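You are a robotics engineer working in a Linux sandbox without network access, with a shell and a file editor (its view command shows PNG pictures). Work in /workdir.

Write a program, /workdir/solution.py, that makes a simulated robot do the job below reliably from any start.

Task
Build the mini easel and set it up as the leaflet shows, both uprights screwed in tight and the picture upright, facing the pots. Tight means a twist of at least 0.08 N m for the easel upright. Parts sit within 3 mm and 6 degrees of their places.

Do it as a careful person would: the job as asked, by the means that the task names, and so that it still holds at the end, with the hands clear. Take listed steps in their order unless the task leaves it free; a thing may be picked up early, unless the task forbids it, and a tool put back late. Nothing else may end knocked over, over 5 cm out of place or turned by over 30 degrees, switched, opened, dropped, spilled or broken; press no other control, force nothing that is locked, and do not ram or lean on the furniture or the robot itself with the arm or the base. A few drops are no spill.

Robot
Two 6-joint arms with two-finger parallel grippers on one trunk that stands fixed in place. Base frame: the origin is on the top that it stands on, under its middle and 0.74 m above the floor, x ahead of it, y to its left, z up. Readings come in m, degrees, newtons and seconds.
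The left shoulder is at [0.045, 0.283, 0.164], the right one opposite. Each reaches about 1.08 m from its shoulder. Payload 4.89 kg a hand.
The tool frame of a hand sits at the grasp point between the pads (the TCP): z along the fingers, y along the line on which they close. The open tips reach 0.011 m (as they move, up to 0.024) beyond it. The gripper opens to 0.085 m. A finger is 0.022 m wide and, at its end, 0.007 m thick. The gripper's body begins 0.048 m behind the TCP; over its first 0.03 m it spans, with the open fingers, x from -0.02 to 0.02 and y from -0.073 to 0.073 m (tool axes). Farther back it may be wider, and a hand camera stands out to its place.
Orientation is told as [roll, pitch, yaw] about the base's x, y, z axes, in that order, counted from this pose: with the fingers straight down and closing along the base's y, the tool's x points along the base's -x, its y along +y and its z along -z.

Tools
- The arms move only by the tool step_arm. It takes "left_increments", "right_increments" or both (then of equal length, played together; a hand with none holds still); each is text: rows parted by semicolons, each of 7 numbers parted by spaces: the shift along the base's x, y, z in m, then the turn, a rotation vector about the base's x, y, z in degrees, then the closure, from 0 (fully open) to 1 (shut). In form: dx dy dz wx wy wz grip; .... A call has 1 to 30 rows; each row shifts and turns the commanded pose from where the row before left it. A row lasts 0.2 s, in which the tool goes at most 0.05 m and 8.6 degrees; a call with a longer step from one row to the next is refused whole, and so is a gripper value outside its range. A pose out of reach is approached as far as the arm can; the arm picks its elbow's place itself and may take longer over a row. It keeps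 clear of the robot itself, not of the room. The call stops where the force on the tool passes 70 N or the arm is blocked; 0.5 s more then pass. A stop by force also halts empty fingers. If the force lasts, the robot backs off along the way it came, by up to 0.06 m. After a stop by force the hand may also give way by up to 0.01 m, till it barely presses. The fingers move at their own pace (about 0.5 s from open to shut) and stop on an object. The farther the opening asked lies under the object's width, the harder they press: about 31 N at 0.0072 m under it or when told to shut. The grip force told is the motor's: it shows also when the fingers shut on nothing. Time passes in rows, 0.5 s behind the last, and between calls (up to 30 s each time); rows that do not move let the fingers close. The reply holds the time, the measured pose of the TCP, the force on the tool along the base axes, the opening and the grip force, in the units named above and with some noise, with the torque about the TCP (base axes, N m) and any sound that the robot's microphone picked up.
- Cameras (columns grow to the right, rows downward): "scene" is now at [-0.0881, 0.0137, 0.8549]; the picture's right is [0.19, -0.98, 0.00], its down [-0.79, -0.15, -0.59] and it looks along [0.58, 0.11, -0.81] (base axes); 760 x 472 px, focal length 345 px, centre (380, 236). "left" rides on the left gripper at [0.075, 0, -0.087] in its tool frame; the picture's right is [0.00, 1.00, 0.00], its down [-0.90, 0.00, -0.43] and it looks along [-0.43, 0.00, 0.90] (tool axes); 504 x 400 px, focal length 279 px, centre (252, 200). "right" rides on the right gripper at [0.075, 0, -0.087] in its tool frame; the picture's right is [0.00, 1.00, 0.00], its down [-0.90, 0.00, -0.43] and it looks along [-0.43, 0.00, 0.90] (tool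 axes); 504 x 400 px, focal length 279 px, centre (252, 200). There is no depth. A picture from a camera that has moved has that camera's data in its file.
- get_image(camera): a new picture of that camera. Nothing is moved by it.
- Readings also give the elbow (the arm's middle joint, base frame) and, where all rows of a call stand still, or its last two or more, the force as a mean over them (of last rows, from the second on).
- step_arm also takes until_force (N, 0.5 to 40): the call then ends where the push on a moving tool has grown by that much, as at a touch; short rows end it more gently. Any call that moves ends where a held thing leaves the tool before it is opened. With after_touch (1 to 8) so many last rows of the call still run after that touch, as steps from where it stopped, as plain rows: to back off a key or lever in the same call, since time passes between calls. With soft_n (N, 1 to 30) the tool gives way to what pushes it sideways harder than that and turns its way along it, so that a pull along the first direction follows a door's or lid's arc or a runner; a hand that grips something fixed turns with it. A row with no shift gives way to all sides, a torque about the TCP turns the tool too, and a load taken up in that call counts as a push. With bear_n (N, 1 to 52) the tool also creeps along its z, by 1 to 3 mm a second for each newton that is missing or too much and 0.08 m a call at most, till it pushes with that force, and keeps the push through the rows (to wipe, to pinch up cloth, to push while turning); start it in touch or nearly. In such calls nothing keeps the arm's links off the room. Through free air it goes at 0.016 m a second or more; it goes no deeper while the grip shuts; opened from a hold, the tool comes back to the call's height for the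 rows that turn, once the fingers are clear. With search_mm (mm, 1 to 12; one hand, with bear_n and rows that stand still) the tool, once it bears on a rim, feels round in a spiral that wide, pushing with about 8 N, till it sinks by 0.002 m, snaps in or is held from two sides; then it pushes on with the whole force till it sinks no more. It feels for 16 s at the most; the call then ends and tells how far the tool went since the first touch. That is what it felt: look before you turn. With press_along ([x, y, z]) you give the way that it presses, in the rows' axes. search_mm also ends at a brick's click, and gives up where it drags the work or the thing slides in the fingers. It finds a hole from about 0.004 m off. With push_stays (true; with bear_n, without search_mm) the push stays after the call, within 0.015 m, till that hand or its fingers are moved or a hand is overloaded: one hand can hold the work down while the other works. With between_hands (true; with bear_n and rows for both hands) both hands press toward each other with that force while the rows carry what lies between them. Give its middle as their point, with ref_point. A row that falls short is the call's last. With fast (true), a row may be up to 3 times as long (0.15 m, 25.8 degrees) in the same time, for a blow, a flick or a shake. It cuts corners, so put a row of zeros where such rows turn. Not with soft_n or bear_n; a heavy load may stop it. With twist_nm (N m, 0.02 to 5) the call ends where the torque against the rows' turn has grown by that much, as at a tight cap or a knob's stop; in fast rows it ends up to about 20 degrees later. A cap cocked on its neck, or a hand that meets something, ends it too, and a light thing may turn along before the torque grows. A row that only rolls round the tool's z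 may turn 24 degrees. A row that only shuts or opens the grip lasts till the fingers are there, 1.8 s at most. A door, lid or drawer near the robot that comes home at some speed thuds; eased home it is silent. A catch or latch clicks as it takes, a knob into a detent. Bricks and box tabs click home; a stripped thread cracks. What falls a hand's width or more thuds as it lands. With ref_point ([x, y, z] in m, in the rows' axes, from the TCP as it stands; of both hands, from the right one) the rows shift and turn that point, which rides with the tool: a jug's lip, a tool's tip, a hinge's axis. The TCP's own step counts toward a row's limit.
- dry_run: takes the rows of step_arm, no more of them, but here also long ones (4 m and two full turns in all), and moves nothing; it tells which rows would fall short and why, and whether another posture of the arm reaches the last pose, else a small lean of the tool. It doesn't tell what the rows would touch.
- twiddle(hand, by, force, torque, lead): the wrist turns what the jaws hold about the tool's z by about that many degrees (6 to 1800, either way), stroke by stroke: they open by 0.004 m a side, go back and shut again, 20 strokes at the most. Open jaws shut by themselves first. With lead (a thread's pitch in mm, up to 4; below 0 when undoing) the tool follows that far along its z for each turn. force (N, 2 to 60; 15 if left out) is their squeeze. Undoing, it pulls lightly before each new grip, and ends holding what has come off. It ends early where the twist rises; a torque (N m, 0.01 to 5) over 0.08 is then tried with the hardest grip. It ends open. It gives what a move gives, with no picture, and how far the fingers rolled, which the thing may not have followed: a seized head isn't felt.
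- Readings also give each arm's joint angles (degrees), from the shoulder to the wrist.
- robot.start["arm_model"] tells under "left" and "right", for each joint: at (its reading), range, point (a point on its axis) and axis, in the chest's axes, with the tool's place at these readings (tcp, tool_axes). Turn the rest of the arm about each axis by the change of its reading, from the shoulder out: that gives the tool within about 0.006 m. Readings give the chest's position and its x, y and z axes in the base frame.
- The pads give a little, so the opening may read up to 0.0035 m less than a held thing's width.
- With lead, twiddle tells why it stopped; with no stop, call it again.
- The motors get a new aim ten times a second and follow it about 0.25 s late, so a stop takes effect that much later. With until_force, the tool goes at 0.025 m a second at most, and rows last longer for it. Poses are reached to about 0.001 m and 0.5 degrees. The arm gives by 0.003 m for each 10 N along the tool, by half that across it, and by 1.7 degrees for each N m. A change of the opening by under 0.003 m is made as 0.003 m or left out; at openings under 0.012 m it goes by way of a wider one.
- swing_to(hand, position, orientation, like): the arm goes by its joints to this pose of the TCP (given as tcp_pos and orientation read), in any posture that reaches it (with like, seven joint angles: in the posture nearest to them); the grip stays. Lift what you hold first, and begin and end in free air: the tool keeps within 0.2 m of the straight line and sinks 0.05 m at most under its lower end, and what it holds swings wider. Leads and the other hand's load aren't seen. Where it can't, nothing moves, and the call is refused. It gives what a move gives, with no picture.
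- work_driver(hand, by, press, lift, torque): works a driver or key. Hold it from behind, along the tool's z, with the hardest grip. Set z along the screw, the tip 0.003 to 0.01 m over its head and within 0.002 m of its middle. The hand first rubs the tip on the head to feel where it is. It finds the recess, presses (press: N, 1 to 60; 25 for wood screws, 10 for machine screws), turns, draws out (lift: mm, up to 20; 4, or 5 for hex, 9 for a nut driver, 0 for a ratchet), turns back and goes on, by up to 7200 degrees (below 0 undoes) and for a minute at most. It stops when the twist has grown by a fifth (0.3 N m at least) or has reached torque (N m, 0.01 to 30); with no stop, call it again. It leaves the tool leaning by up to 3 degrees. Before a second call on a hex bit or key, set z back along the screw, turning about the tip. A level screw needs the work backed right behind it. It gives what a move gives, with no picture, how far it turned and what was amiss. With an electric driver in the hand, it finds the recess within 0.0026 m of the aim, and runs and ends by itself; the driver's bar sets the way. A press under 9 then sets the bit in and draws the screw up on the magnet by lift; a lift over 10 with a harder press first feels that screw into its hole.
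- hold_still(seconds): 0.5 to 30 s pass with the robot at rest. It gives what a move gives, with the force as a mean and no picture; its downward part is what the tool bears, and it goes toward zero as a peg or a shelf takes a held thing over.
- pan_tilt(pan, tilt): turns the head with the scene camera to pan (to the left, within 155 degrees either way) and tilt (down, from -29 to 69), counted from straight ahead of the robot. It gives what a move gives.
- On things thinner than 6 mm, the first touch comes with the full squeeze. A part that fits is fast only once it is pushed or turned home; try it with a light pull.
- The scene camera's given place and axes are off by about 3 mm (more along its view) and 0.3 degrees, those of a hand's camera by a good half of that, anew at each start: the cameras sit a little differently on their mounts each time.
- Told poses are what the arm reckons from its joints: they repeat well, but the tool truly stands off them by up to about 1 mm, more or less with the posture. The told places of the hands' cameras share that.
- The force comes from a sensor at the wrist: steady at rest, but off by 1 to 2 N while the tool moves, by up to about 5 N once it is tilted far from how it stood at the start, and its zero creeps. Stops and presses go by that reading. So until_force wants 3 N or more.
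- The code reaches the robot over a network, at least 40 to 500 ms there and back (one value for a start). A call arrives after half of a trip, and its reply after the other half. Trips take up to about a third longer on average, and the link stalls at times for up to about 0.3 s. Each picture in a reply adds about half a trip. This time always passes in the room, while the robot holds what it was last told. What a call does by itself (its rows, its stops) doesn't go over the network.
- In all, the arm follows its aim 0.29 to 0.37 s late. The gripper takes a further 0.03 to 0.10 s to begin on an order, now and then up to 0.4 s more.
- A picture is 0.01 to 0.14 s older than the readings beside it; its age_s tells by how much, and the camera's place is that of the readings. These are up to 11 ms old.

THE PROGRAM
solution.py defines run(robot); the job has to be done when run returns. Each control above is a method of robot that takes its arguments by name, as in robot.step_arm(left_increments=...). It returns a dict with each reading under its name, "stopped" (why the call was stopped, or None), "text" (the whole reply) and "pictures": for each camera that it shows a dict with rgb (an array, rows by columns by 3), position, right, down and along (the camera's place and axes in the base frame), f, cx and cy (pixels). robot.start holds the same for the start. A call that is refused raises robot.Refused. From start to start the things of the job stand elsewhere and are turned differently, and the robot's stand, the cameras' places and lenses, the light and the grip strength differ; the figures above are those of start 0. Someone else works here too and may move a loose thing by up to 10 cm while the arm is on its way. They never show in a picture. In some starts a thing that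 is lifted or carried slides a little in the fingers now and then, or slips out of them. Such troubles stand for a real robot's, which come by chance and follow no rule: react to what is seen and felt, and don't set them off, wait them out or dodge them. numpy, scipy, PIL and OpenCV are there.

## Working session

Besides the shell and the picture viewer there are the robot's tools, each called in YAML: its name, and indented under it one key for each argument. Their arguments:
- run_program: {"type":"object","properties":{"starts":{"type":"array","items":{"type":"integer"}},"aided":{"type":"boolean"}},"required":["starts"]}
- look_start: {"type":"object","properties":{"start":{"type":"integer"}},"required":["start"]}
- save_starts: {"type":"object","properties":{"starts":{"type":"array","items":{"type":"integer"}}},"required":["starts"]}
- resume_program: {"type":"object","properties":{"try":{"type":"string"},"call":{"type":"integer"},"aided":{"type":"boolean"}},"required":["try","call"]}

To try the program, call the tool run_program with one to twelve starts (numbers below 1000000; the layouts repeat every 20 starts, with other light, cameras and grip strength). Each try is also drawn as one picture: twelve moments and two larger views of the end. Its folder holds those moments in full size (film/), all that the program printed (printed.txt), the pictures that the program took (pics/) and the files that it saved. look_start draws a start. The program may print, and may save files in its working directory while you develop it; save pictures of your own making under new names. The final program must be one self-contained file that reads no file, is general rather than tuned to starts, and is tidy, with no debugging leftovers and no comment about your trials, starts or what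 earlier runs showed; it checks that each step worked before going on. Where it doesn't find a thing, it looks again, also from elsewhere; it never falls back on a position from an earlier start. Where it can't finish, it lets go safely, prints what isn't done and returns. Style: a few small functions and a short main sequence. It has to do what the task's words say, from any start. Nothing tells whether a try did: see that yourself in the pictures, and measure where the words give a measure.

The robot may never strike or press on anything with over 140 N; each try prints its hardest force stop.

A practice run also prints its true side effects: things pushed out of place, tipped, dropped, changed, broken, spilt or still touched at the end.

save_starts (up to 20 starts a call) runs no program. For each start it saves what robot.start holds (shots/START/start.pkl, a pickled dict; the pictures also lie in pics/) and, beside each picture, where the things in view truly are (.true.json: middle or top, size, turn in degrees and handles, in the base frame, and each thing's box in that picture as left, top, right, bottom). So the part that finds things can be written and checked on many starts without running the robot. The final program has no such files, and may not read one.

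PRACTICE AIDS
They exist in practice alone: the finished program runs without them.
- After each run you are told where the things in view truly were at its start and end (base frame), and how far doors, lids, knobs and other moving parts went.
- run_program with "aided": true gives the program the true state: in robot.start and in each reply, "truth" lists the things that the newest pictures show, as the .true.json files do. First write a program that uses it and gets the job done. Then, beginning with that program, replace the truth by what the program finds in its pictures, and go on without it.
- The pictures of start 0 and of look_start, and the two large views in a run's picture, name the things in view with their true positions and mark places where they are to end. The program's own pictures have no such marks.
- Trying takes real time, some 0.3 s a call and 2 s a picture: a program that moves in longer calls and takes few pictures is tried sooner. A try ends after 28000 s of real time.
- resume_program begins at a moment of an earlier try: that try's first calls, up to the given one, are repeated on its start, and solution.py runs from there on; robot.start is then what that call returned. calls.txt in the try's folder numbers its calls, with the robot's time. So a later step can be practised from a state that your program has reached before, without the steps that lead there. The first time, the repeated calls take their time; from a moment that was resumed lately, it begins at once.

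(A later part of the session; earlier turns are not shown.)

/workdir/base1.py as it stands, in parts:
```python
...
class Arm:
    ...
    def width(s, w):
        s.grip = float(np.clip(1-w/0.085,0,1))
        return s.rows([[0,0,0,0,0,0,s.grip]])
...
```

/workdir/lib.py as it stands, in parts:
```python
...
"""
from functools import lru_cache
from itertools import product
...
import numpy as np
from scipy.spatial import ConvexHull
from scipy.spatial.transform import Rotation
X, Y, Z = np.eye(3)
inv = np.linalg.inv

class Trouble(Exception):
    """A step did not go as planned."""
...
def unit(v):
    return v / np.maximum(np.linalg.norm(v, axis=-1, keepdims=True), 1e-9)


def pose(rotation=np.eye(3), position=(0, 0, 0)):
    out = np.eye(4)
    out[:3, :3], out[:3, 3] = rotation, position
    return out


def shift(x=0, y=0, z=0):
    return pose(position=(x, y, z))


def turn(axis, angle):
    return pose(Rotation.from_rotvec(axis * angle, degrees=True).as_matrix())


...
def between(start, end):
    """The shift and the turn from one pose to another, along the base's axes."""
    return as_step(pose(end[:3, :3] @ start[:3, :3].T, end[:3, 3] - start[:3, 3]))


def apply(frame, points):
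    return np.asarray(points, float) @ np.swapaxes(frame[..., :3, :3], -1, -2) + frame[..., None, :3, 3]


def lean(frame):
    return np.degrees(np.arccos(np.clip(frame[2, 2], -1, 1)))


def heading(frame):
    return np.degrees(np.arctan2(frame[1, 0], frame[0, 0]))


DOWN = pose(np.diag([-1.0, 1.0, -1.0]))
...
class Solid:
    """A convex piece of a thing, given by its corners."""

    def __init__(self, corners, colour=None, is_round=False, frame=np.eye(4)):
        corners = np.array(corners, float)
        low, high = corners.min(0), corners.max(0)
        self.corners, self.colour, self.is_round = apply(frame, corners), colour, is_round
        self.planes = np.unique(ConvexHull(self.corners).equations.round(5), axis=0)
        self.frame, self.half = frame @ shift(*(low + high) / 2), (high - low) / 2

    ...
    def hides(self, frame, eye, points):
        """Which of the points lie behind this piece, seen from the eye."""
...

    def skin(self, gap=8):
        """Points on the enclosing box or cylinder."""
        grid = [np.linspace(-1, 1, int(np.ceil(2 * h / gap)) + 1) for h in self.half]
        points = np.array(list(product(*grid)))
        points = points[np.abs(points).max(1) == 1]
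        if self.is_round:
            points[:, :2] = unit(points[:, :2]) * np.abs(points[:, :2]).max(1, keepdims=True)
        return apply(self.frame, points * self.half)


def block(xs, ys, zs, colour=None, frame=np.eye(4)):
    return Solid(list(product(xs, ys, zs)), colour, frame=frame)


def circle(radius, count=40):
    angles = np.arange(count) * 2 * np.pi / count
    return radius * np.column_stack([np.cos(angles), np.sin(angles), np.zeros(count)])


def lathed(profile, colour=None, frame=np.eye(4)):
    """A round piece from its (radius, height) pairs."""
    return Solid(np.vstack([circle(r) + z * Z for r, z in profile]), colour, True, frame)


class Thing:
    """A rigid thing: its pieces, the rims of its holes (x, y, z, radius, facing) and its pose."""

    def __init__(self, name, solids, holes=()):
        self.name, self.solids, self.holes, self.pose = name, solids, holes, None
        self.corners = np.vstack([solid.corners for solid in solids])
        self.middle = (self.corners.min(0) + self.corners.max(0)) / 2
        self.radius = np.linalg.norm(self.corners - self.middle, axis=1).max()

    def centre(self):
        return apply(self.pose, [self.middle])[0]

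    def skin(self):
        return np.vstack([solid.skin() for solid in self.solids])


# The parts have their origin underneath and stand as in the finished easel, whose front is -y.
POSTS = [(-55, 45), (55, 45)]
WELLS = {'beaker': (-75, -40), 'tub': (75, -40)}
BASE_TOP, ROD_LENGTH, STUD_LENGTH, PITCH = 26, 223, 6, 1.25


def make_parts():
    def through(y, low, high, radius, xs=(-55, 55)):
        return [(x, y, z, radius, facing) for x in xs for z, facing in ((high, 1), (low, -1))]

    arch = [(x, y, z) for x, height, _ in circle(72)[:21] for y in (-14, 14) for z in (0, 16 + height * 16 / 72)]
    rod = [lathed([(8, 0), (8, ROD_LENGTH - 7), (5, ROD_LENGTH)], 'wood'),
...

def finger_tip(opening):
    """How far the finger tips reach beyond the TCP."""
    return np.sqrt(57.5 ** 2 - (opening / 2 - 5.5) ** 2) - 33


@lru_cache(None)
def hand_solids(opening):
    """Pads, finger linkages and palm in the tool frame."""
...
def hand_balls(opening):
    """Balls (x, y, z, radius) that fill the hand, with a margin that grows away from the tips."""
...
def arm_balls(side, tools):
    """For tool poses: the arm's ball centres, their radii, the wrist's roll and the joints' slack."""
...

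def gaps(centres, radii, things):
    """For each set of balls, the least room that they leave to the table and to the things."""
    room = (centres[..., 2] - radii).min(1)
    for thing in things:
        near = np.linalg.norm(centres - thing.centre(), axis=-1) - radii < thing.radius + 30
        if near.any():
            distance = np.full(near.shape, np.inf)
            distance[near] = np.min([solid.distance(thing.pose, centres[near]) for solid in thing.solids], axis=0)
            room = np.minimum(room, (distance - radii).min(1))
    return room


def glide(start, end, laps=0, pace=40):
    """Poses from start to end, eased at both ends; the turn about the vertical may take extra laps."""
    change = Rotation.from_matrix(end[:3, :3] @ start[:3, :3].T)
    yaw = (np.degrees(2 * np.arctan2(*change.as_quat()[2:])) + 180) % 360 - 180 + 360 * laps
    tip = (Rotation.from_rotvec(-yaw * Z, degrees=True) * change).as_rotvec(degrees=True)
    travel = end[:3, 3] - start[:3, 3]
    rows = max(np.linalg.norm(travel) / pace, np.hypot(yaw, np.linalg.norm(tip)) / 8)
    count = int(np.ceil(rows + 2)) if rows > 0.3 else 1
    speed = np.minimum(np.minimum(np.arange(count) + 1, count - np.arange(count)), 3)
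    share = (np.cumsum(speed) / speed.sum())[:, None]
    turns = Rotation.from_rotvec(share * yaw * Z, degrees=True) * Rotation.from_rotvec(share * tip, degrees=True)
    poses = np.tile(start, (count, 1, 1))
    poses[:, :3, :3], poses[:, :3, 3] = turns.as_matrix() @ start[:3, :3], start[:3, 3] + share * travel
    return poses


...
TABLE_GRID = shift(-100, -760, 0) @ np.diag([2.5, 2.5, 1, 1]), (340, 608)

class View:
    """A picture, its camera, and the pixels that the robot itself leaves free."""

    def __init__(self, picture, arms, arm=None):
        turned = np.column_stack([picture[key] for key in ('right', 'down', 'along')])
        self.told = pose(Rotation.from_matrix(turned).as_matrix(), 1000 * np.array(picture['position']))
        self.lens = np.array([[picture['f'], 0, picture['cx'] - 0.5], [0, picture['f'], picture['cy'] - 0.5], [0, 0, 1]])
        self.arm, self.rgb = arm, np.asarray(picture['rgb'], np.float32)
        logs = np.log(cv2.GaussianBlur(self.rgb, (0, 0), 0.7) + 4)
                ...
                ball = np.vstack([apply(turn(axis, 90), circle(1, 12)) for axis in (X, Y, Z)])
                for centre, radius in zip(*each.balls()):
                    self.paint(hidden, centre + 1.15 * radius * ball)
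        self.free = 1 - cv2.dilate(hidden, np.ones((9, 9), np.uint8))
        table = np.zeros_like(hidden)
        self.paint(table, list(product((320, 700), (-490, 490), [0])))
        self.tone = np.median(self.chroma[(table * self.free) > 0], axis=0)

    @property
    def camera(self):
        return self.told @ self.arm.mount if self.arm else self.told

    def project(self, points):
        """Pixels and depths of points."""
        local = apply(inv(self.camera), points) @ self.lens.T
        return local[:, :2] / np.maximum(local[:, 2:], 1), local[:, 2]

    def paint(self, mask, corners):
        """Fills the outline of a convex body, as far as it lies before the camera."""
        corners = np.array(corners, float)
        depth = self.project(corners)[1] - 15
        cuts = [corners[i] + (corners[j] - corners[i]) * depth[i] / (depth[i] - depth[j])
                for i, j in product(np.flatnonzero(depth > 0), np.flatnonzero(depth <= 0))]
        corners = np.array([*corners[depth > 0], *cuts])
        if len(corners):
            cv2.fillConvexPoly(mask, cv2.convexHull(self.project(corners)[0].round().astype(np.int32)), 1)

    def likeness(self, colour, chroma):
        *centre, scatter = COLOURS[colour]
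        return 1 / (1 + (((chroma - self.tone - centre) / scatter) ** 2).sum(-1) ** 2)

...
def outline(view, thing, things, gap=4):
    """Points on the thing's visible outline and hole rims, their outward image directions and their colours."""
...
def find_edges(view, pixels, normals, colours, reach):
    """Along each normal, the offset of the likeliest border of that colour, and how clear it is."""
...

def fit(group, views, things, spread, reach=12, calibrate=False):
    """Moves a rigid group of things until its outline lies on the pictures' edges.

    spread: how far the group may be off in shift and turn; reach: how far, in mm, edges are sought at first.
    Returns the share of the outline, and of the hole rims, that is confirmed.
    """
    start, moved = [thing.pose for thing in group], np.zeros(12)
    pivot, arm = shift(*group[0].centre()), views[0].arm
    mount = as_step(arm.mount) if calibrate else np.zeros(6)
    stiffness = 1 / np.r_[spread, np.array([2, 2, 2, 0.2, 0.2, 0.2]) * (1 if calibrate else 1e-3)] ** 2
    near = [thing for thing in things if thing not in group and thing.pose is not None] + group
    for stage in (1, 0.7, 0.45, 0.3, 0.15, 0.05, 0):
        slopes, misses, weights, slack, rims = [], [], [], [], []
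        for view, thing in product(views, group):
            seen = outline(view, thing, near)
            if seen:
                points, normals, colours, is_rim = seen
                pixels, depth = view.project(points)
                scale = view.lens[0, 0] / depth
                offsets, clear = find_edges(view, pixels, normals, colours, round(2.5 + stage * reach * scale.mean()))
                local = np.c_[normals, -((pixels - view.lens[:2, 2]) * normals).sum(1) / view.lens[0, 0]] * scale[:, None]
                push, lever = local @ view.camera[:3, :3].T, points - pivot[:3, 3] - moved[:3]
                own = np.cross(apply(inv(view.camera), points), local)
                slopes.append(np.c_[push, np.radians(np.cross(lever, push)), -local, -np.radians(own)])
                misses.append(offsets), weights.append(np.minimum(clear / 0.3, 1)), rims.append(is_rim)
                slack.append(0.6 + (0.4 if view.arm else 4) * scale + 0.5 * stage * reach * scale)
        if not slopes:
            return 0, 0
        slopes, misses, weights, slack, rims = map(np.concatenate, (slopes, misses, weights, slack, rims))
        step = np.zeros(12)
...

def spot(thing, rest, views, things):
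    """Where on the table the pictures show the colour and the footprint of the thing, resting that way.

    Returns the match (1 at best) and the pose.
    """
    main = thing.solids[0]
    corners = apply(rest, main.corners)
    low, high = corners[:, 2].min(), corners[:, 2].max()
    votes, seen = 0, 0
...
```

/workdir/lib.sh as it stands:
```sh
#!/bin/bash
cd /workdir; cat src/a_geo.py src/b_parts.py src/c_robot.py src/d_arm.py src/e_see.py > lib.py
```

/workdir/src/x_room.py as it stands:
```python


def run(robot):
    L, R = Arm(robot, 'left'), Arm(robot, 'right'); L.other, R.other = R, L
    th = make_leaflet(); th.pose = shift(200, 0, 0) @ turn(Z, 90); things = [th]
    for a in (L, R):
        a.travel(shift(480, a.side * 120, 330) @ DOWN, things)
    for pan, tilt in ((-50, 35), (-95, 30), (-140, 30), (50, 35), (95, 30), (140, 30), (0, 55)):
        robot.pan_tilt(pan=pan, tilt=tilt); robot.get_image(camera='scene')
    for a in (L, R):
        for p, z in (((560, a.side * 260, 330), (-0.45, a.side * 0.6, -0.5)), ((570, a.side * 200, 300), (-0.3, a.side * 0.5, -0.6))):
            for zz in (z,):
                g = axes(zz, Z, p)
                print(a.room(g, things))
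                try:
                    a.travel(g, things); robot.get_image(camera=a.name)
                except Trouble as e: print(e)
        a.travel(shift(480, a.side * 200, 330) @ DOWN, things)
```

View /workdir/view/a.png

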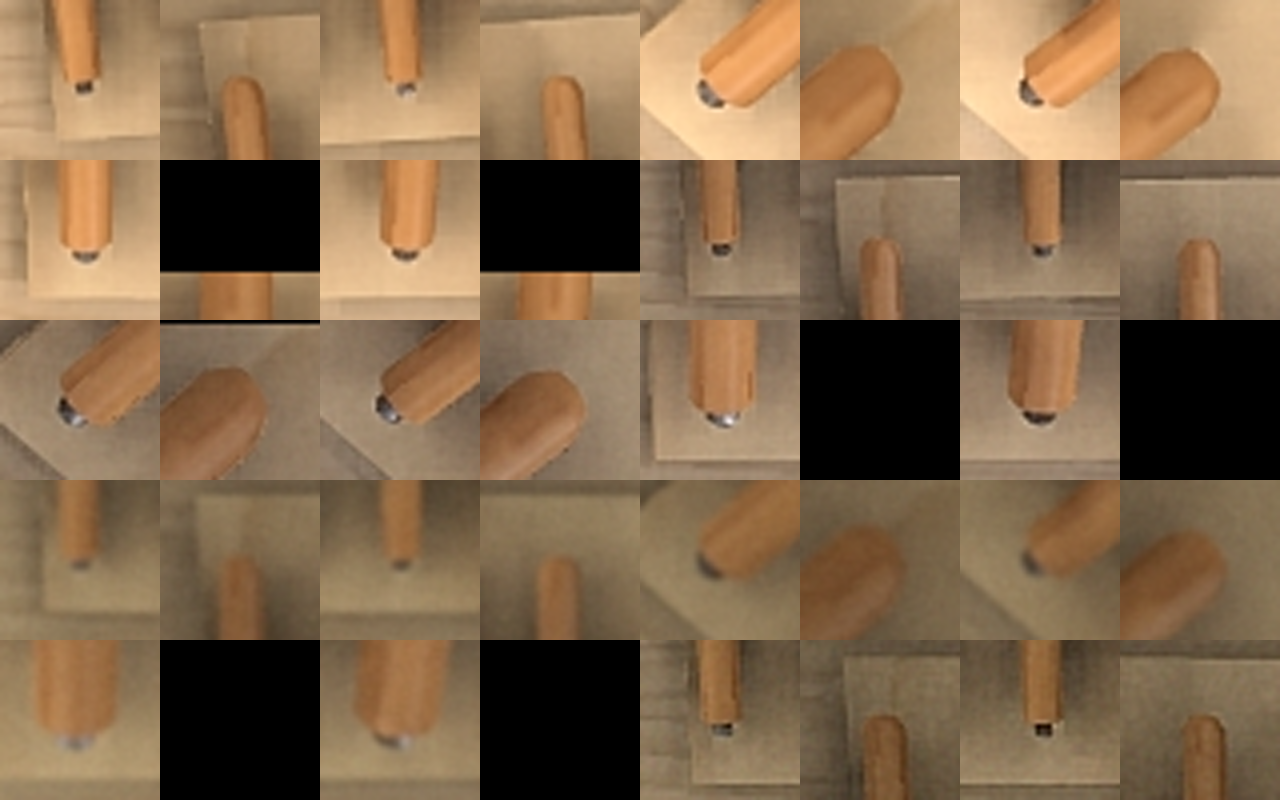

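```bash
cd /workdir; mkdir -p old; cp -r src old/src1; mv src/x_collect.py src/x_room.py old/
python - <<'E'
import re
p='src/a_geo.py'; s=open(p).read()
i=s.index('class Thing:')
s=s[:i]+'''class Thing:
    """A rigid thing and its pose, which is None until it is found.

    holes: the rims of its holes, as (x, y, z, radius, facing); mark: a grey or blue spot that tells its ends apart;
    rests: the ways in which it may lie; twins: the turns that leave it as it is;
    grasps: tool poses in its frame, with the widths there.
    """

    def __init__(self, name, solids, holes=(), mark=None, rests=(SAME,), twins=(SAME,), grasps=()):
        self.name, self.solids, self.holes, self.mark = name, solids, holes, mark
        self.rests, self.twins, self.grasps, self.pose = rests, np.array(twins), grasps, None
        self.corners = np.vstack([solid.corners for solid in solids])
        self.middle = (self.corners.min(0) + self.corners.max(0)) / 2
        self.radius = np.linalg.norm(self.corners - self.middle, axis=1).max()
        self.colours = {solid.colour for solid in solids}

    @cached_property
    def skin(self):
        return np.vstack([solid.skin() for solid in self.solids])

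    def centre(self):
        return apply(self.pose, [self.middle])[0]

    def turned(self, change):
        """Its pose after a turn about its middle."""
        return shift(*self.centre()) @ change @ shift(*-self.centre()) @ self.pose
'''
s=s.replace('from functools import lru_cache','from functools import cached_property, lru_cache').replace('inv = np.linalg.inv','SAME = np.eye(4)\ninv, norm = np.linalg.inv, np.linalg.norm')
s=s.replace('np.linalg.norm(','norm(').replace('frame=np.eye(4)','frame=SAME').replace('def skin(self, gap=8)','def skin(self, gap=13)')
s=s.replace('''def lean(frame):
    return np.degrees(np.arccos(np.clip(frame[2, 2], -1, 1)))
''','''def angle(a, b):
    return np.degrees(np.arccos(np.clip((unit(a) * unit(b)).sum(-1), -1, 1)))
''').replace('''def turn(axis, angle):
    return pose(Rotation.from_rotvec(axis * angle, degrees=True).as_matrix())''','''def turn(axis, degrees):
    return pose(Rotation.from_rotvec(axis * degrees, degrees=True).as_matrix())''')
open(p,'w').write(s)
E
cat > src/b_parts.py <<'E'


# ---------------------------------------------------------------- the kit

# The parts have their origin underneath and stand as in the finished easel, whose front is -y.
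BASE_TOP, ROD_LENGTH, STUD_LENGTH, PITCH = 26, 223, 6, 1.25
ROD_TOP = BASE_TOP + ROD_LENGTH

# The leaflet's steps in their order: each part's place on the base, and how far above it the way is free.
STEPS = {
    'upright 1': ((-55, 45, BASE_TOP), STUD_LENGTH),
    'upright 2': ((55, 45, BASE_TOP), STUD_LENGTH),
    'collar 1': ((-55, 45, BASE_TOP), ROD_TOP - BASE_TOP),
    'collar 2': ((55, 45, BASE_TOP), ROD_TOP - BASE_TOP),
    'ledge': ((0, 45, 50), ROD_TOP - 50),
    'canvas': ((0, 26.2, 72), ROD_TOP - 72),
    'clamp': ((0, 45, 202), ROD_TOP - 202 + 8),
    'crest': ((0, 45, 237), ROD_TOP - 237),
    'beaker': ((-75, -40, 16), 10),
    'tub': ((75, -40, 16), 10),
}


def finger_tip(opening):
    """How far the finger tips reach beyond the TCP."""
    return np.sqrt(57.5 ** 2 - (opening / 2 - 5.5) ** 2) - 33


def grasp(point, width, tilt=0, yaw=0, beyond=0):
    """A grasp across y whose finger tips end beyond the point; a positive tilt lifts the camera."""
    return shift(*point) @ turn(Z, yaw) @ turn(Y, tilt) @ DOWN @ shift(z=beyond - finger_tip(width)), width


def make_parts():
    def bores(height, radius, xs=(-55, 55)):
        return [(x, 0, z, radius, facing) for x in xs for z, facing in ((height, 1), (0, -1))]

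    def from_above(point, width):
        x, y, z = point
        return [grasp((x * way, y, z), width, yaw=90 - 90 * way) for way in (1, -1)]

    spins, half_turns = [turn(Z, yaw) for yaw in range(0, 360, 15)], [SAME, turn(Z, 180)]
    standing, lying = shift(z=5), shift(z=22) @ turn(Y, 90)
    sockets = [(*STEPS[name][0][:2], BASE_TOP, radius, 1)
               for name, radius in (('upright 1', 4), ('upright 2', 4), ('beaker', 22.75), ('tub', 22.75))]
    arch = [(x, y, z) for x, rise, _ in circle(72)[:21] for y in (-14, 14) for z in (0, 16 + rise * 16 / 72)]
    rod = dict(solids=[lathed([(8, 0), (8, ROD_LENGTH - 7), (5, ROD_LENGTH)], 'wood'),
                       lathed([(4, -STUD_LENGTH), (4, 0)], 'steel')],
               mark=(0, 0, -3), rests=[shift(z=20) @ turn(Y, 90)], twins=spins,
               grasps=[grasp((0, 0, 110), 16, 90, beyond=depth) for depth in (11, 6)])
    collar = dict(solids=[lathed([(22, 0), (22, 24)], 'green')], holes=bores(24, 8.3, [0]),
                  rests=[standing, lying], twins=spins,
                  grasps=[grasp((0, 0, z), 44, tilt, beyond=8.5) for z in (19, 23) for tilt in (55, 65)])
    pot_grasps = [grasp((0, 0, 39), 44, tilt, beyond=13) for tilt in (15, 30, -15, -30, 45, -45, 60)]
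    parts = [
        Thing('base', [block((-120, 120), (-75, 75), (0, BASE_TOP), 'wood')], sockets),
        Thing('canvas', [block((-90, 90), (-8.5, 8.5), (0, 130), 'white')], mark=(0, -9, 35),
              rests=[shift(z=9)], grasps=from_above((-12, 0, 100), 17)),
        Thing('ledge', [block((-90, 90), (-36, 18), (0, 22), 'wood'), block((-90, 90), (-36, -29.5), (20, 31), 'wood')],
              bores(22, 8.6), rests=[shift(z=19)], grasps=from_above((0, -32.75, 22.5), 6.5)),
        Thing('crest', [Solid(arch, 'wood')], rests=[shift(z=21)], twins=half_turns, grasps=[grasp((0, 0, 8), 28)]),
        Thing('upright 1', **rod), Thing('upright 2', **rod),
        Thing('clamp', [block((-72, 72), (-37, 14), (0, 12), 'green'), block((-25, 25), (-37, -32), (-8, 2), 'green')],
              bores(12, 8.8), rests=[shift(z=12)], grasps=from_above((0, -11.5, 3), 51)),
        Thing('collar 1', **collar), Thing('collar 2', **collar),
        Thing('beaker', [lathed([(21, 0), (22, 1.5), (22, 55)], 'blue')], [(0, 0, 55, 19, 1)],
              rests=[standing, lying], twins=spins, grasps=pot_grasps),
        Thing('tub', [lathed([(21, 0), (22, 1.5), (22, 35)], 'pink'), lathed([(23, 35), (23, 45), (21.5, 46.5)], 'white')],
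              rests=[standing, lying], twins=spins, grasps=pot_grasps),
    ]
    return {part.name: part for part in parts}


def make_leaflet():
    """The leaflet on its stand, with grasps along its upper edge."""
    panel = shift(0, -96.5, 0) @ turn(X, -30)
    grasps = [grasp((x, 1.5, 290), 3, tilt, yaw, beyond=8)
              for x in (0, -70, 70, -180, 180) for tilt in (-60, -30, 0, 30, 60) for yaw in (0, 180)]
    return Thing('leaflet', [block((-210, 210), (-96.5, 96.5), (0, 3), 'white'),
                             block((-210, 210), (0, 3), (0, 305), 'white', panel)],
                 grasps=[(panel @ tool, width) for tool, width in grasps])


def make_boards():
    """The boards that the kit is laid out on, each in the frame of the part that marks it."""
    cradles = [block((x - 4, x + 4), (46, 121), (-10, 6)) for x in (-70, 70)]
    rails = [block((-115, 20), (y - 4, y + 4), (0, 12)) for y in (-103, -184)]
    return {'ledge': Thing('board', [block((-140, 140), (-116, 124), (-19, -10)), *cradles]),
            'canvas': Thing('board', [block((-120, 120), (-248, 32), (-9, 0)), block((-60, 60), (-16, 16), (0, 16)), *rails])}


def make_post():
    """The post and the low wall beside the table, seen from the middle of the table's right edge."""
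    return Thing('post', [block((-114, 19), (-150, -14), (-100, 1000)), block((-150, 80), (-400, -120), (-100, 330))])
E
python - <<'E'
p='/workdir/src/c_robot.py'; s=open(p).read()
i=s.index('def finger_tip'); j=s.index('@lru_cache(None)\ndef hand_solids')
s=s[:i]+s[j:]
s=s.replace('np.linalg.norm(','norm(')
i=s.index('def gaps'); j=s.index('def glide')
s=s[:i]+'''def gaps(centres, radii, things):
    """The room that each ball leaves to the table and to the things, up to 40 mm."""
    room = np.minimum(centres[..., 2] - radii, 40)
    for thing in things:
        near = norm(centres - thing.centre(), axis=-1) - radii < thing.radius + 40
        if near.any():
            distance = np.full(near.shape, np.inf)
            distance[near] = np.min([solid.distance(thing.pose, centres[near]) for solid in thing.solids], axis=0)
            room = np.minimum(room, distance - radii)
    return room


'''+s[j:]
s=s.replace('norm(tip)) / 8)','norm(tip)) / 7.5)')
open(p,'w').write(s)
E
cat > src/d_arm.py <<'E'


# ---------------------------------------------------------------- moving

def camera_pose(picture):
    turned = np.column_stack([picture[key] for key in ('right', 'down', 'along')])
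    return pose(Rotation.from_matrix(turned).as_matrix(), 1000 * np.array(picture['position']))


class Arm:
    """One arm: its readings, the room that it has, and its moves."""

    def __init__(self, robot, name):
        self.robot, self.name, self.side = robot, name, 1 if name == 'left' else -1
        self.held, self.hold = None, None   # the thing in the fingers and its pose in the tool frame
        self.other, self.width = None, 85
        self.read(robot.start)
        self.home = self.pose
        self.eye = inv(self.pose) @ camera_pose(robot.start['pictures'][name])
        self.mount = SAME                   # how far the camera truly sits from its told place

    def read(self, reply):
        turned = Rotation.from_euler('xyz', reply[self.name + '_orientation'], degrees=True)
        self.pose = pose(turned.as_matrix(), 1000 * np.array(reply[self.name + '_tcp_pos'])) @ DOWN
        self.opening = 1000 * reply[self.name + '_opening']
        self.force = np.array(reply[self.name + '_wrist_force'])
        if self.held and self.opening < self.grip_width - 4.5:
            self.held.pose, self.held = None, None
        if self.held:
            self.held.pose = self.pose @ self.hold

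    def call(self, control, **arguments):
        """Calls a control of the robot and reads the reply."""
        try:
            reply = getattr(self.robot, control)(**arguments)
        except self.robot.Refused as refusal:
            raise Trouble('a move was refused: %s' % refusal)
        held = self.held
        self.read(reply)
        if held and not self.held:
            raise Trouble('the %s slipped out of the fingers' % held.name)
        return reply

    def balls(self, tool):
        """The whole arm at this tool pose, coarsely."""
        centres, radii = arm_balls(self.side, tool[None])[:2]
        hand = np.array([(0, 0, -130, 45), (70, 0, -100, 35), (0, 0, -10, 35)]
                        + [(0, y, z, 40) for y in (-35, 35) for z in (-75, -30)])
        return np.vstack([centres[0], apply(tool, hand[:, :3])]), np.r_[radii, hand[:, 3]]

    def room(self, tools, things, opening=None, load=None, beside=None, snug=False):
        """For each tool pose, the least room left to things, the table, the other arm and the joints' limits.

        load: points of a held thing in the tool frame; beside: the other arm's tool pose, if not the present one.
        The arm's links count their room threefold, and with snug so do the finger tips.
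        """
        tools = np.reshape(tools, (-1, 4, 4))
        links, sizes, _, slack = arm_balls(self.side, tools)
        hand = hand_balls(round(np.clip(self.width if opening is None else opening, 0, 85)))
        weights = np.r_[np.full(len(sizes), 3), np.where(snug & (hand[:, 2] > -10), 3, 1)]
        if load is not None:
            hand = np.vstack([hand, np.column_stack([load, np.full(len(load), 2)])])
            weights = np.r_[weights, np.ones(len(load))]
        centres, radii = np.hstack([links, apply(tools, hand[:, :3])]), np.r_[sizes, hand[:, 3]]
        few = np.r_[0:len(sizes), len(sizes):len(radii):7]
        others, other_radii = self.other.balls(self.other.pose if beside is None else beside)
        apart = cdist(centres[:, few].reshape(-1, 3), others).reshape(len(tools), len(few), -1) - other_radii
        return np.min([3 * slack, (gaps(centres, radii, things) * weights).min(1), (apart.min(2) - radii[few]).min(1)], axis=0)

    def leg(self, start, end, pace=40):
        """The poses from start to end that keep the wrist's roll within its range, or None."""
        for poses in sorted((glide(start, end, laps, pace) for laps in (0, -1, 1)), key=len):
            roll = arm_balls(self.side, np.concatenate([start[None], poses]))[2]
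            if np.abs(np.diff(roll)).max() < 40:
                return poses

    def ways(self, start, goal):
        """Chains of poses from start to goal: straight, over the things, or round by a place in between."""
        def lifted(frame, height):
            return shift(z=max(0, height - frame[2, 3])) @ frame

        heights = np.arange(min(start[2, 3], goal[2, 3]) + 45, 520, 45)
        yield [start, goal]
        for height in heights:
            yield [start, lifted(start, height), lifted(goal, height), goal]
        for height, (x, y), like in product(heights[::2], [(620, 150), (480, 330)], (start, goal)):
            midway = shift(x, self.side * y, height) @ turn(Z, heading(like @ turn(Z, 90)) - 90) @ turn(X, 180)
            yield [start, lifted(start, height), midway, lifted(goal, height), goal]

    def route(self, goal, things):
        """The first way to the goal with ample room, else the roomiest free one, else None."""
        things = [thing for thing in things if thing is not self.held]
        load = apply(self.hold, self.held.skin) if self.held else None
        ends, best = np.array([self.pose, goal]), (-np.inf, None)
        end_room = self.room(ends, things, load=load)
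        for way in self.ways(*ends):
            pairs = [(a, b) for a, b in zip(way, way[1:]) if not np.allclose(a, b)] or [ends]
            legs = [self.leg(a, b, 15) for a, b in pairs]
            if any(leg is None for leg in legs):
                continue
            poses = np.concatenate(legs)
            room = self.room(poses, things, load=load)
            away = norm(poses[:, None, :3, 3] - ends[:, :3, 3], axis=-1)
            spare = (room - np.minimum(25, (end_room - 3 + 0.15 * away).min(1))).min()
            if room.min() >= min(3, end_room[0] - 1) and spare > best[0]:
                best = spare, np.concatenate([self.leg(a, b) for a, b in pairs])
                if spare >= 0:
                    break
        return best[1]

    def play(self, poses, **guards):
        """Sends the poses as rows, and tells why the arm stopped early, if it did."""
        grip = np.clip(1 - self.width / 85, 0, 1)
        for first in range(0, len(poses), 30):
            chain = [self.pose, *poses[first:first + 30]]
            rows = [np.r_[between(a, b) * ([0.001] * 3 + [1] * 3), grip] for a, b in zip(chain, chain[1:])]
            text = '; '.join(' '.join('%.6f' % value for value in row) for row in rows)
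            stopped = self.call('step_arm', **{self.name + '_increments': text}, **guards)['stopped']
            if stopped:
                return stopped

    def line(self, goal, pace=40, **guards):
        return self.play(glide(self.pose, goal, pace=pace), **guards)

    def settle(self, goal):
        """Goes to a near pose, and takes out what error is left."""
        for _ in range(3):
            miss = between(self.pose, goal)
            if norm(miss[:3]) < 0.4 and norm(miss[3:]) < 0.2:
                break
            self.line(goal, 20)

    def travel(self, goal, things):
        poses = self.route(goal, things)
        if poses is None:
            raise Trouble('the %s arm has no free way' % self.name)
        stopped = self.play(poses)
        miss = between(self.pose, goal)
        if stopped or norm(miss[:3]) > 8 or norm(miss[3:]) > 4:
            raise Trouble('the %s arm did not get there (%s)' % (self.name, stopped))

    def fingers(self, width):
        self.width = width
        self.play([self.pose])

    def take(self, thing, width):
        """Shuts the fingers, and tells whether they hold something of that width."""
        self.fingers(0)
        if width - min(4.5, width * 0.7) < self.opening < width + 3:
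            self.held, self.hold, self.grip_width = thing, inv(self.pose) @ thing.pose, width
        return self.held is thing

    def release(self, spare=14):
        self.held = None
        self.fingers(self.opening + spare)

    def sight(self, tool, points, things):
        """The share of the points that the camera would show from this tool pose, clear of the fingers."""
        camera = tool @ self.eye
        x, y, depth = apply(inv(camera), points).T
        seen = (np.abs(x) < 0.85 * depth) & (y > -0.68 * depth) & (y < 0.13 * depth)
        for thing in things:
            frame = tool @ self.hold if thing is self.held else thing.pose
            for solid in thing.solids:
                seen &= ~solid.hides(frame, camera[:3, 3], points)
        return seen.mean()


def viewpoint(target, distance, yaw=0, tilt=0):
    """The tool pose that shows the target well, from that distance."""
    return shift(*target) @ turn(Z, yaw) @ turn(Y, tilt) @ DOWN @ shift(0.2 * distance - 75, 0, 87 - distance)
E
sed -i 's/^from scipy.spatial import ConvexHull/from scipy.spatial import ConvexHull\nfrom scipy.spatial.distance import cdist/' src/a_geo.py
python - <<'E'
p='/workdir/src/e_see.py'; s=open(p).read()
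s=s.replace('np.linalg.norm(','norm(')
i=s.index('class View:'); j=s.index('    @property\n    def camera')
s=s[:i]+'''# How far a thing may be off in shift and turn: flat on the table, level at any height, anyhow, in the fingers.
FLAT, LEVEL, LOOSE = (10, 10, 0.3, 0.05, 0.05, 10), (10, 10, 6, 0.05, 0.05, 10), (10, 10, 8, 15, 15, 15)
GRIPPED = (4, 0.5, 3, 0.3, 4, 0.3)


class View:
    """A picture, its camera, and the pixels that the robot itself leaves free."""

    def __init__(self, picture, arms, arm=None, tone=None):
        self.told, self.arm, self.rgb = camera_pose(picture), arm, np.asarray(picture['rgb'], np.float32)
        self.lens = np.array([[picture['f'], 0, picture['cx'] - 0.5], [0, picture['f'], picture['cy'] - 0.5], [0, 0, 1]])
        logs = np.log(cv2.GaussianBlur(self.rgb, (0, 0), 0.7) + 4)
        self.chroma = logs[..., ::2] - logs[..., 1:2]
        self.free = np.ones(self.rgb.shape[:2], np.uint8)
        bodies = [apply(each.pose, solid.corners) for each in arms for solid in hand_solids(round(np.clip(each.opening, 0, 85)))]
        ball = 1.15 * np.vstack([apply(turn(axis, 90), circle(1, 12)) for axis in (X, Y, Z)])
        bodies += [centre + radius * ball for each in arms if each is not arm for centre, radius in zip(*each.balls(each.pose))]
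        self.free = self.clear_of(bodies, 4)
        if tone is None:
            table = self.free > self.clear_of([list(product((320, 700), (-490, 490), [0]))])
            tone = np.median(self.chroma[table], axis=0)
        self.tone = tone

'''+s[j:]
i=s.index('    def paint'); j=s.index('    def likeness')
s=s[:i]+'''    def clear_of(self, bodies, margin=0):
        """The free pixels that none of these convex bodies covers."""
        mask = np.zeros_like(self.free)
        for corners in map(np.array, bodies):
            depth = self.project(corners)[1] - 15
            cuts = [corners[i] + (corners[j] - corners[i]) * depth[i] / (depth[i] - depth[j])
                    for i, j in product(np.flatnonzero(depth > 0), np.flatnonzero(depth <= 0))]
            corners = np.array([*corners[depth > 0], *cuts])
            if len(corners):
                cv2.fillConvexPoly(mask, cv2.convexHull(self.project(corners)[0].round().astype(np.int32)), 1)
        return self.free * (1 - cv2.dilate(mask, np.ones((2 * margin + 1,) * 2, np.uint8)))

    def without(self, things, margin=1):
        return self.clear_of([apply(thing.pose, solid.corners) for thing in things for solid in thing.solids], margin)

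'''+s[j:]
s=s.replace('''def fit(group, views, things, spread, reach=12, calibrate=False):
    """Moves a rigid group of things until its outline lies on the pictures' edges.

    spread: how far the group may be off in shift and turn; reach: how far, in mm, edges are sought at first.
    Returns the share of the outline, and of the hole rims, that is confirmed.
    """
    start, moved = [thing.pose for thing in group], np.zeros(12)
    pivot, arm = shift(*group[0].centre()), views[0].arm
''','''def fit(group, views, things, spread, reach=12, pivot=None, calibrate=False):
    """Moves a rigid group of things until its outline lies on the pictures' edges.

    spread: how far it may be off, in the pivot's frame; reach: how far, in mm, edges are sought at first;
    calibrate: also corrects the camera's mount.
    Returns the share of the outline, and of the hole rims, that is confirmed.
    """
    start, moved, arm = [thing.pose for thing in group], np.zeros(12), views[0].arm
    pivot = shift(*group[0].centre()) if pivot is None else pivot
''')
s=s.replace('''push, lever = local @ view.camera[:3, :3].T, points - pivot[:3, 3] - moved[:3]''','''push, lever = local @ view.camera[:3, :3].T @ pivot[:3, :3], apply(inv(pivot), points) - moved[:3]''')
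s=s.replace('''    near = [thing for thing in things if thing not in group and thing.pose is not None] + group''','''    near = [thing for thing in things if thing not in group and None not in thing.colours] + group''')
i=s.index('def spot')
s=s[:i]+'''def mark_seen(thing, views):
    """How plainly the pictures show a grey or blue spot where the thing has its mark (0.5 if they cannot tell)."""
    scores = []
    for view in views if thing.mark else ():
        point = apply(thing.pose, [thing.mark])
        pixel, depth = view.project(point)
        column, row = pixel[0].round().astype(int)
        size = int(5 * view.lens[0, 0] / max(depth[0], 50))
        patch = np.s_[max(row - size, 0):row + size + 1, max(column - size, 0):column + size + 1]
        if (size > 1 and min(row, column) > 0 and view.free[patch].sum() == (2 * size + 1) ** 2
                and not thing.solids[0].hides(thing.pose, view.camera[:3, 3], point)[0]):
            red, chroma = view.rgb[patch][..., 0] + 4, view.chroma[patch] - view.tone
            warmth = red * (1 - 0.6 * np.exp(chroma[..., 1] - chroma[..., 0]))
            scores.append(np.clip(1 - warmth.min() / (0.4 * np.median(red)), 0, 1))
    return np.mean(scores) if scores else 0.5


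def spot(thing, rest, views, things):
    """Where on the table the pictures show the colour and the footprint of the thing, resting that way.

    Returns the match (1 at best) and the pose.
    """
    alike = [other for other in things if other.colours & (thing.colours | {'white'})]
    corners = apply(rest, thing.corners)
    low, high = apply(rest, thing.solids[0].corners)[:, 2].min(), apply(rest, thing.solids[0].corners)[:, 2].max()
    votes, seen = 0, 0
    for view in views:
        free = view.without(alike)
        vote = np.max([view.likeness(colour, view.chroma) for colour in thing.colours - {'steel'}], axis=0) * free
        for height in low + (high - low) * np.array([0.2, 0.55, 0.9]):
            votes, seen = votes + view.from_above(vote, height), seen + view.from_above(free, height)
    evidence, best = votes / np.maximum(seen, 2), (-1, None)
    middle = (corners.min(0) + corners.max(0)) * (0.5, 0.5, 0)
    size = int(norm((corners - middle)[:, :2], axis=1).max() / 2.5) + 8
    standing = thing.solids[0].is_round and abs(rest[2, 2]) > 0.9
    for yaw in [0] if standing else np.arange(0, 180, min(10, 180 / size)):
        placed = turn(Z, yaw) @ shift(*-middle) @ rest
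        cells = (apply(placed, thing.corners)[:, 1::-1] / 2.5 + size).round().astype(np.int32)
        inside = cv2.fillConvexPoly(np.zeros((2 * size + 1,) * 2, np.uint8), cv2.convexHull(cells), 1)
        around = cv2.dilate(inside, np.ones((13, 13), np.uint8)) - cv2.dilate(inside, np.ones((3, 3), np.uint8))
        match = cv2.filter2D(evidence, -1, inside / inside.sum() - 0.6 * around / around.sum(), borderType=0)
        row, column = np.unravel_index(match.argmax(), match.shape)
        if match[row, column] > best[0]:
            best = match[row, column], shift(*apply(TABLE_GRID[0], [(row, column, 0)])[0]) @ placed
    return best


def refine(thing, views, things, spreads, reach):
    """Fits the thing either way round, freer only where that fits better. Returns its confirmed share and a score."""
    tries, first = [], thing.pose
    turns = [0] if thing.solids[0].is_round and abs(first[2, 2]) > 0.7 else [0, 180]
    for start in [thing.turned(turn(Z, yaw)) for yaw in turns]:
        for freedom, spread in enumerate(spreads):
            thing.pose = start
            support, rims = fit([thing], views, things, spread, reach)
            tries.append((support + rims / 2 + mark_seen(thing, views) - 0.06 * freedom, support, thing.pose))
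    score, support, thing.pose = max(tries, key=lambda tried: tried[0])
    return support, score


def table_edge(view):
    """The y of the table's right edge."""
    seen = view.from_above(view.free, 0)[:320].sum(0)
    share = view.from_above(view.likeness('table', view.chroma) * view.free, 0)[:320].sum(0) / np.maximum(seen, 20)
    return apply(TABLE_GRID[0], [(0, np.convolve(share, np.ones(480), 'valid').argmax(), 0)])[0, 1]
'''
open(p,'w').write(s)
E
./lib.sh; cat > dv2.py <<'E'
import json,glob,pickle,cv2,numpy as np,re
import lib as S
from lib import *
np.set_printoptions(precision=2,suppress=True,linewidth=150)
CAM=pose(np.column_stack([[0,1,0],unit(np.array([-0.9,0,-0.43])),unit(np.array([-0.43,0,0.9]))]),(75,0,-87))
class FakeArm:
    def __init__(s,name): s.name=name; s.side=1 if name=='left' else -1; s.mount=np.eye(4); s.opening=85; s.pose=None
    balls=Arm.balls
def pic(f):
    d=json.load(open(f[:-4]+'.json')); d['rgb']=cv2.imread(f)[:,:,::-1].copy(); return d
def load_run(r,openings={}):
    arms={n:FakeArm(n) for n in ('left','right')}
    fs=sorted(glob.glob(r+'/pics/*.png')); out={}
    for n in arms: arms[n].pose=camera_pose(pic(r+f'/pics/000_{n}.png'))@inv(CAM)
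    for f in fs:
        k=f.split('/')[-1][:-4]; n=k.split('_')[1]; d=pic(f)
        if n in arms: arms[n].pose=camera_pose(d)@inv(CAM); arms[n].opening=openings.get(int(k[:3]),85)
        v=View(d,list(arms.values()),arms.get(n)); v.key=k; v.tool=arms[n].pose if n in arms else None; out[k]=v
    return out,arms
def layout(n):
    T=[]
    for f in sorted(glob.glob(f'shots/{n%20}/pics/*.true.json')):
        for t in json.load(open(f))['things']:
            if not any(u['name']==t['name'] and u['centre']==t['centre'] for u in T): T.append(t)
    return T
exec(open('/workdir/dvdraw.py').read())
E
cat > dvdraw.py <<'E'
def draw(view,things,scale=2,edges=True,mask=True,only=None):
    im=cv2.resize(view.rgb[:,:,::-1].astype(np.uint8),None,fx=scale,fy=scale,interpolation=cv2.INTER_CUBIC)
    if mask:
        cs,_=cv2.findContours(cv2.resize(view.free,None,fx=scale,fy=scale,interpolation=0),cv2.RETR_LIST,cv2.CHAIN_APPROX_NONE); cv2.drawContours(im,cs,-1,(255,0,255),1)
    things=[t for t in things if t.pose is not None and None not in t.colours]
    for t in only or things:
        s=outline(view,t,things)
        if s:
            px=view.project(s[0])[0]
            if edges: off,cl=find_edges(view,px,s[1],s[2],3)
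            for i,p in enumerate(px):
                c=(0,255,255)
                if edges: c=(0,255,0) if abs(off[i])<0.7 and cl[i]>0.075 else (0,255,255) if abs(off[i])<1.5 and cl[i]>0.075 else (0,0,255)
                cv2.circle(im,tuple((((p+0.5)*scale-0.5)*8).round().astype(int)),int(5*min(scale,2)),c,-1,cv2.LINE_AA,3)
    cv2.putText(im,getattr(view,'key',''),(5,18),0,0.6,(0,255,255),1)
    return im
def grid(L,cols,out='view/a.png'):
    h=max(i.shape[0] for i in L); w=max(i.shape[1] for i in L); L=[np.pad(i,((0,h-i.shape[0]),(0,w-i.shape[1]),(0,0))) for i in L]
    while len(L)%cols: L.append(0*L[0])
    cv2.imwrite(out,np.vstack([np.hstack(L[i:i+cols]) for i in range(0,len(L),cols)]))
def show(T): return 'None' if T is None else '(%.1f %.1f %.1f) yaw %.1f lean %.1f'%(*T[:3,3],heading(T),angle(T[:3,2],Z))
E
cat > t6.py <<'E'
from dv2 import *
import time
L=[];out={}
for n in range(20):
    s=pickle.load(open(f'shots/{n}/start.pkl','rb'))
    class R: start=s
    arms=[Arm(R,'left'),Arm(R,'right')]
    v=View(s['pictures']['scene'],arms); v.key=str(n)
    t0=time.time()
    leaf=make_leaflet(); m,leaf.pose=spot(leaf,SAME,[v],[])
    r=refine(leaf,[v],[],[FLAT],25); r2=fit([leaf],[v],[],FLAT,5)
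    T=[t for t in layout(n) if 'leaflet' in t['name']]
    rb=[t for t in layout(n) if 'upright rest' in t['name']][0]
    print(n,'%.2f'%m,np.round(r,2),np.round(r2,2),show(leaf.pose),[(t['centre'][:2],t['yaw']) for t in T],'edge',table_edge(v),rb['centre'][1]*1000+290-600,'%.1fs'%(time.time()-t0))
    out[n]=leaf.pose,table_edge(v)
    if n in(0,2,6,13,15,16): L.append(draw(v,[leaf],1))
pickle.dump(out,open('view/leaf.pkl','wb'))
grid(L,2)
E
python t6.py
```

```text
0 0.76 [0.99 1.49] [0.99 0.  ] (200.2 145.4 -0.0) yaw 95.6 lean 0.0 [([0.202, 0.144], 96.0)] edge -500.0 -506.0 0.9s
1 0.87 [0.99 1.49] [0.99 0.  ] (205.4 -99.3 0.0) yaw 96.5 lean 0.0 [([0.201, -0.096], 97.0)] edge -650.0 -655.0 0.9s
2 0.84 [0.94 1.44] [0.94 0.  ] (195.5 -65.0 0.0) yaw 97.8 lean 0.0 [] edge -592.5 -600.0 0.9s
3 0.80 [0.94 1.44] [0.93 0.  ] (212.8 -50.9 0.0) yaw 90.0 lean 0.0 [([0.215, -0.05], 90.0)] edge -612.5 -650.0 0.8s
4 0.87 [1.  1.5] [1. 0.] (214.2 -16.8 0.0) yaw 96.1 lean 0.0 [([0.213, -0.017], 96.0)] edge -602.5 -600.0 0.8s
5 0.84 [0.94 1.44] [0.94 0.  ] (205.9 -67.9 -0.0) yaw 91.7 lean 0.0 [] edge -697.5 -707.0 0.7s
6 0.84 [0.96 1.46] [0.96 0.  ] (179.8 -79.6 0.0) yaw 93.6 lean 0.0 [([0.175, -0.075], 93.0)] edge -450.0 -650.0 0.7s
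7 0.86 [1.  1.5] [1. 0.] (209.5 -30.3 0.0) yaw 93.1 lean 0.0 [] edge -510.0 -606.0 0.7s
8 0.81 [0.99 1.49] [0.99 0.  ] (211.9 -109.9 -0.0) yaw 93.5 lean 0.0 [] edge -705.0 -705.0 0.7s
9 0.87 [0.93 1.43] [0.92 0.  ] (235.1 3.6 0.0) yaw 85.6 lean 0.0 [] edge -602.5 -605.0 0.7s
10 0.84 [0.96 1.46] [0.96 0.  ] (195.7 -63.1 -0.0) yaw 99.7 lean 0.0 [([0.189, -0.064], 100.0)] edge -645.0 -650.0 0.7s
11 0.84 [1.  1.5] [1. 0.] (187.4 -2.1 -0.0) yaw 87.8 lean 0.0 [([0.19, -0.002], 88.0)] edge -647.5 -654.0 0.7s
12 0.83 [0.94 1.44] [0.95 0.  ] (192.8 -61.9 0.0) yaw 84.7 lean 0.0 [([0.191, -0.064], 84.0)] edge -640.0 -650.0 0.7s
13 0.85 [0.98 1.48] [0.98 0.  ] (210.4 -60.9 0.0) yaw 98.0 lean 0.0 [] edge -532.5 -606.0 0.7s
14 0.85 [0.96 1.46] [0.96 0.  ] (206.1 -43.6 0.0) yaw 88.4 lean 0.0 [([0.199, -0.043], 88.0)] edge -642.5 -650.0 0.7s
15 0.76 [0.98 1.48] [0.97 0.  ] (167.3 76.2 0.0) yaw 92.2 lean 0.0 [([0.17, 0.077], 92.0)] edge -510.0 -550.0 0.7s
16 0.76 [0.98 1.48] [0.98 0.  ] (188.2 98.2 0.0) yaw 85.5 lean 0.0 [([0.191, 0.096], 85.0)] edge -527.5 -550.0 0.7s
17 0.84 [0.93 1.43] [0.94 0.  ] (195.9 -53.2 0.0) yaw 90.6 lean 0.0 [] edge -537.5 -600.0 0.7s
18 0.87 [0.95 1.45] [0.95 0.  ] (216.7 -96.7 0.0) yaw 92.0 lean 0.0 [([0.215, -0.094], 92.0)] edge -702.5 -699.0 0.7s
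19 0.85 [0.96 1.46] [0.95 0.  ] (211.6 54.8 0.0) yaw 91.6 lean 0.0 [([0.213, 0.053], 91.0)] edge -537.5 -555.0 0.7s
```

```bash
cd /workdir; python - <<'E'
p='/workdir/src/e_see.py'; s=open(p).read()
i=s.index('def table_edge')
s=s[:i]+'''def table_edge(views):
    """The y of the right edge of the table, which is 1200 mm long."""
    votes = sum(view.from_above((view.likeness('table', view.chroma) - 0.35) * view.free, 0)[:320].sum(0) for view in views)
    return apply(TABLE_GRID[0], [(0, np.convolve(votes, np.ones(480), 'valid').argmax(), 0)])[0, 1]
'''
open(p,'w').write(s)
E
./lib.sh; sed -i 's/table_edge(v)/table_edge([v])/g' t6.py; python t6.py | sed 's/.*edge/edge/' | tr '\n' ';'
```

```text
edge -500.0 -506.0 1.0s;edge -650.0 -655.0 1.0s;edge -592.5 -600.0 0.9s;edge -605.0 -650.0 0.9s;edge -600.0 -600.0 0.9s;edge -697.5 -707.0 0.9s;edge -492.5 -650.0 0.9s;edge -472.5 -606.0 0.9s;edge -705.0 -705.0 0.9s;edge -602.5 -605.0 0.9s;edge -645.0 -650.0 0.9s;edge -645.0 -654.0 0.9s;edge -640.0 -650.0 0.9s;edge -525.0 -606.0 0.8s;edge -642.5 -650.0 0.8s;edge -440.0 -550.0 0.8s;edge -485.0 -550.0 0.8s;edge -537.5 -600.0 0.7s;edge -702.5 -699.0 0.8s;edge -535.0 -555.0 0.8s;
```

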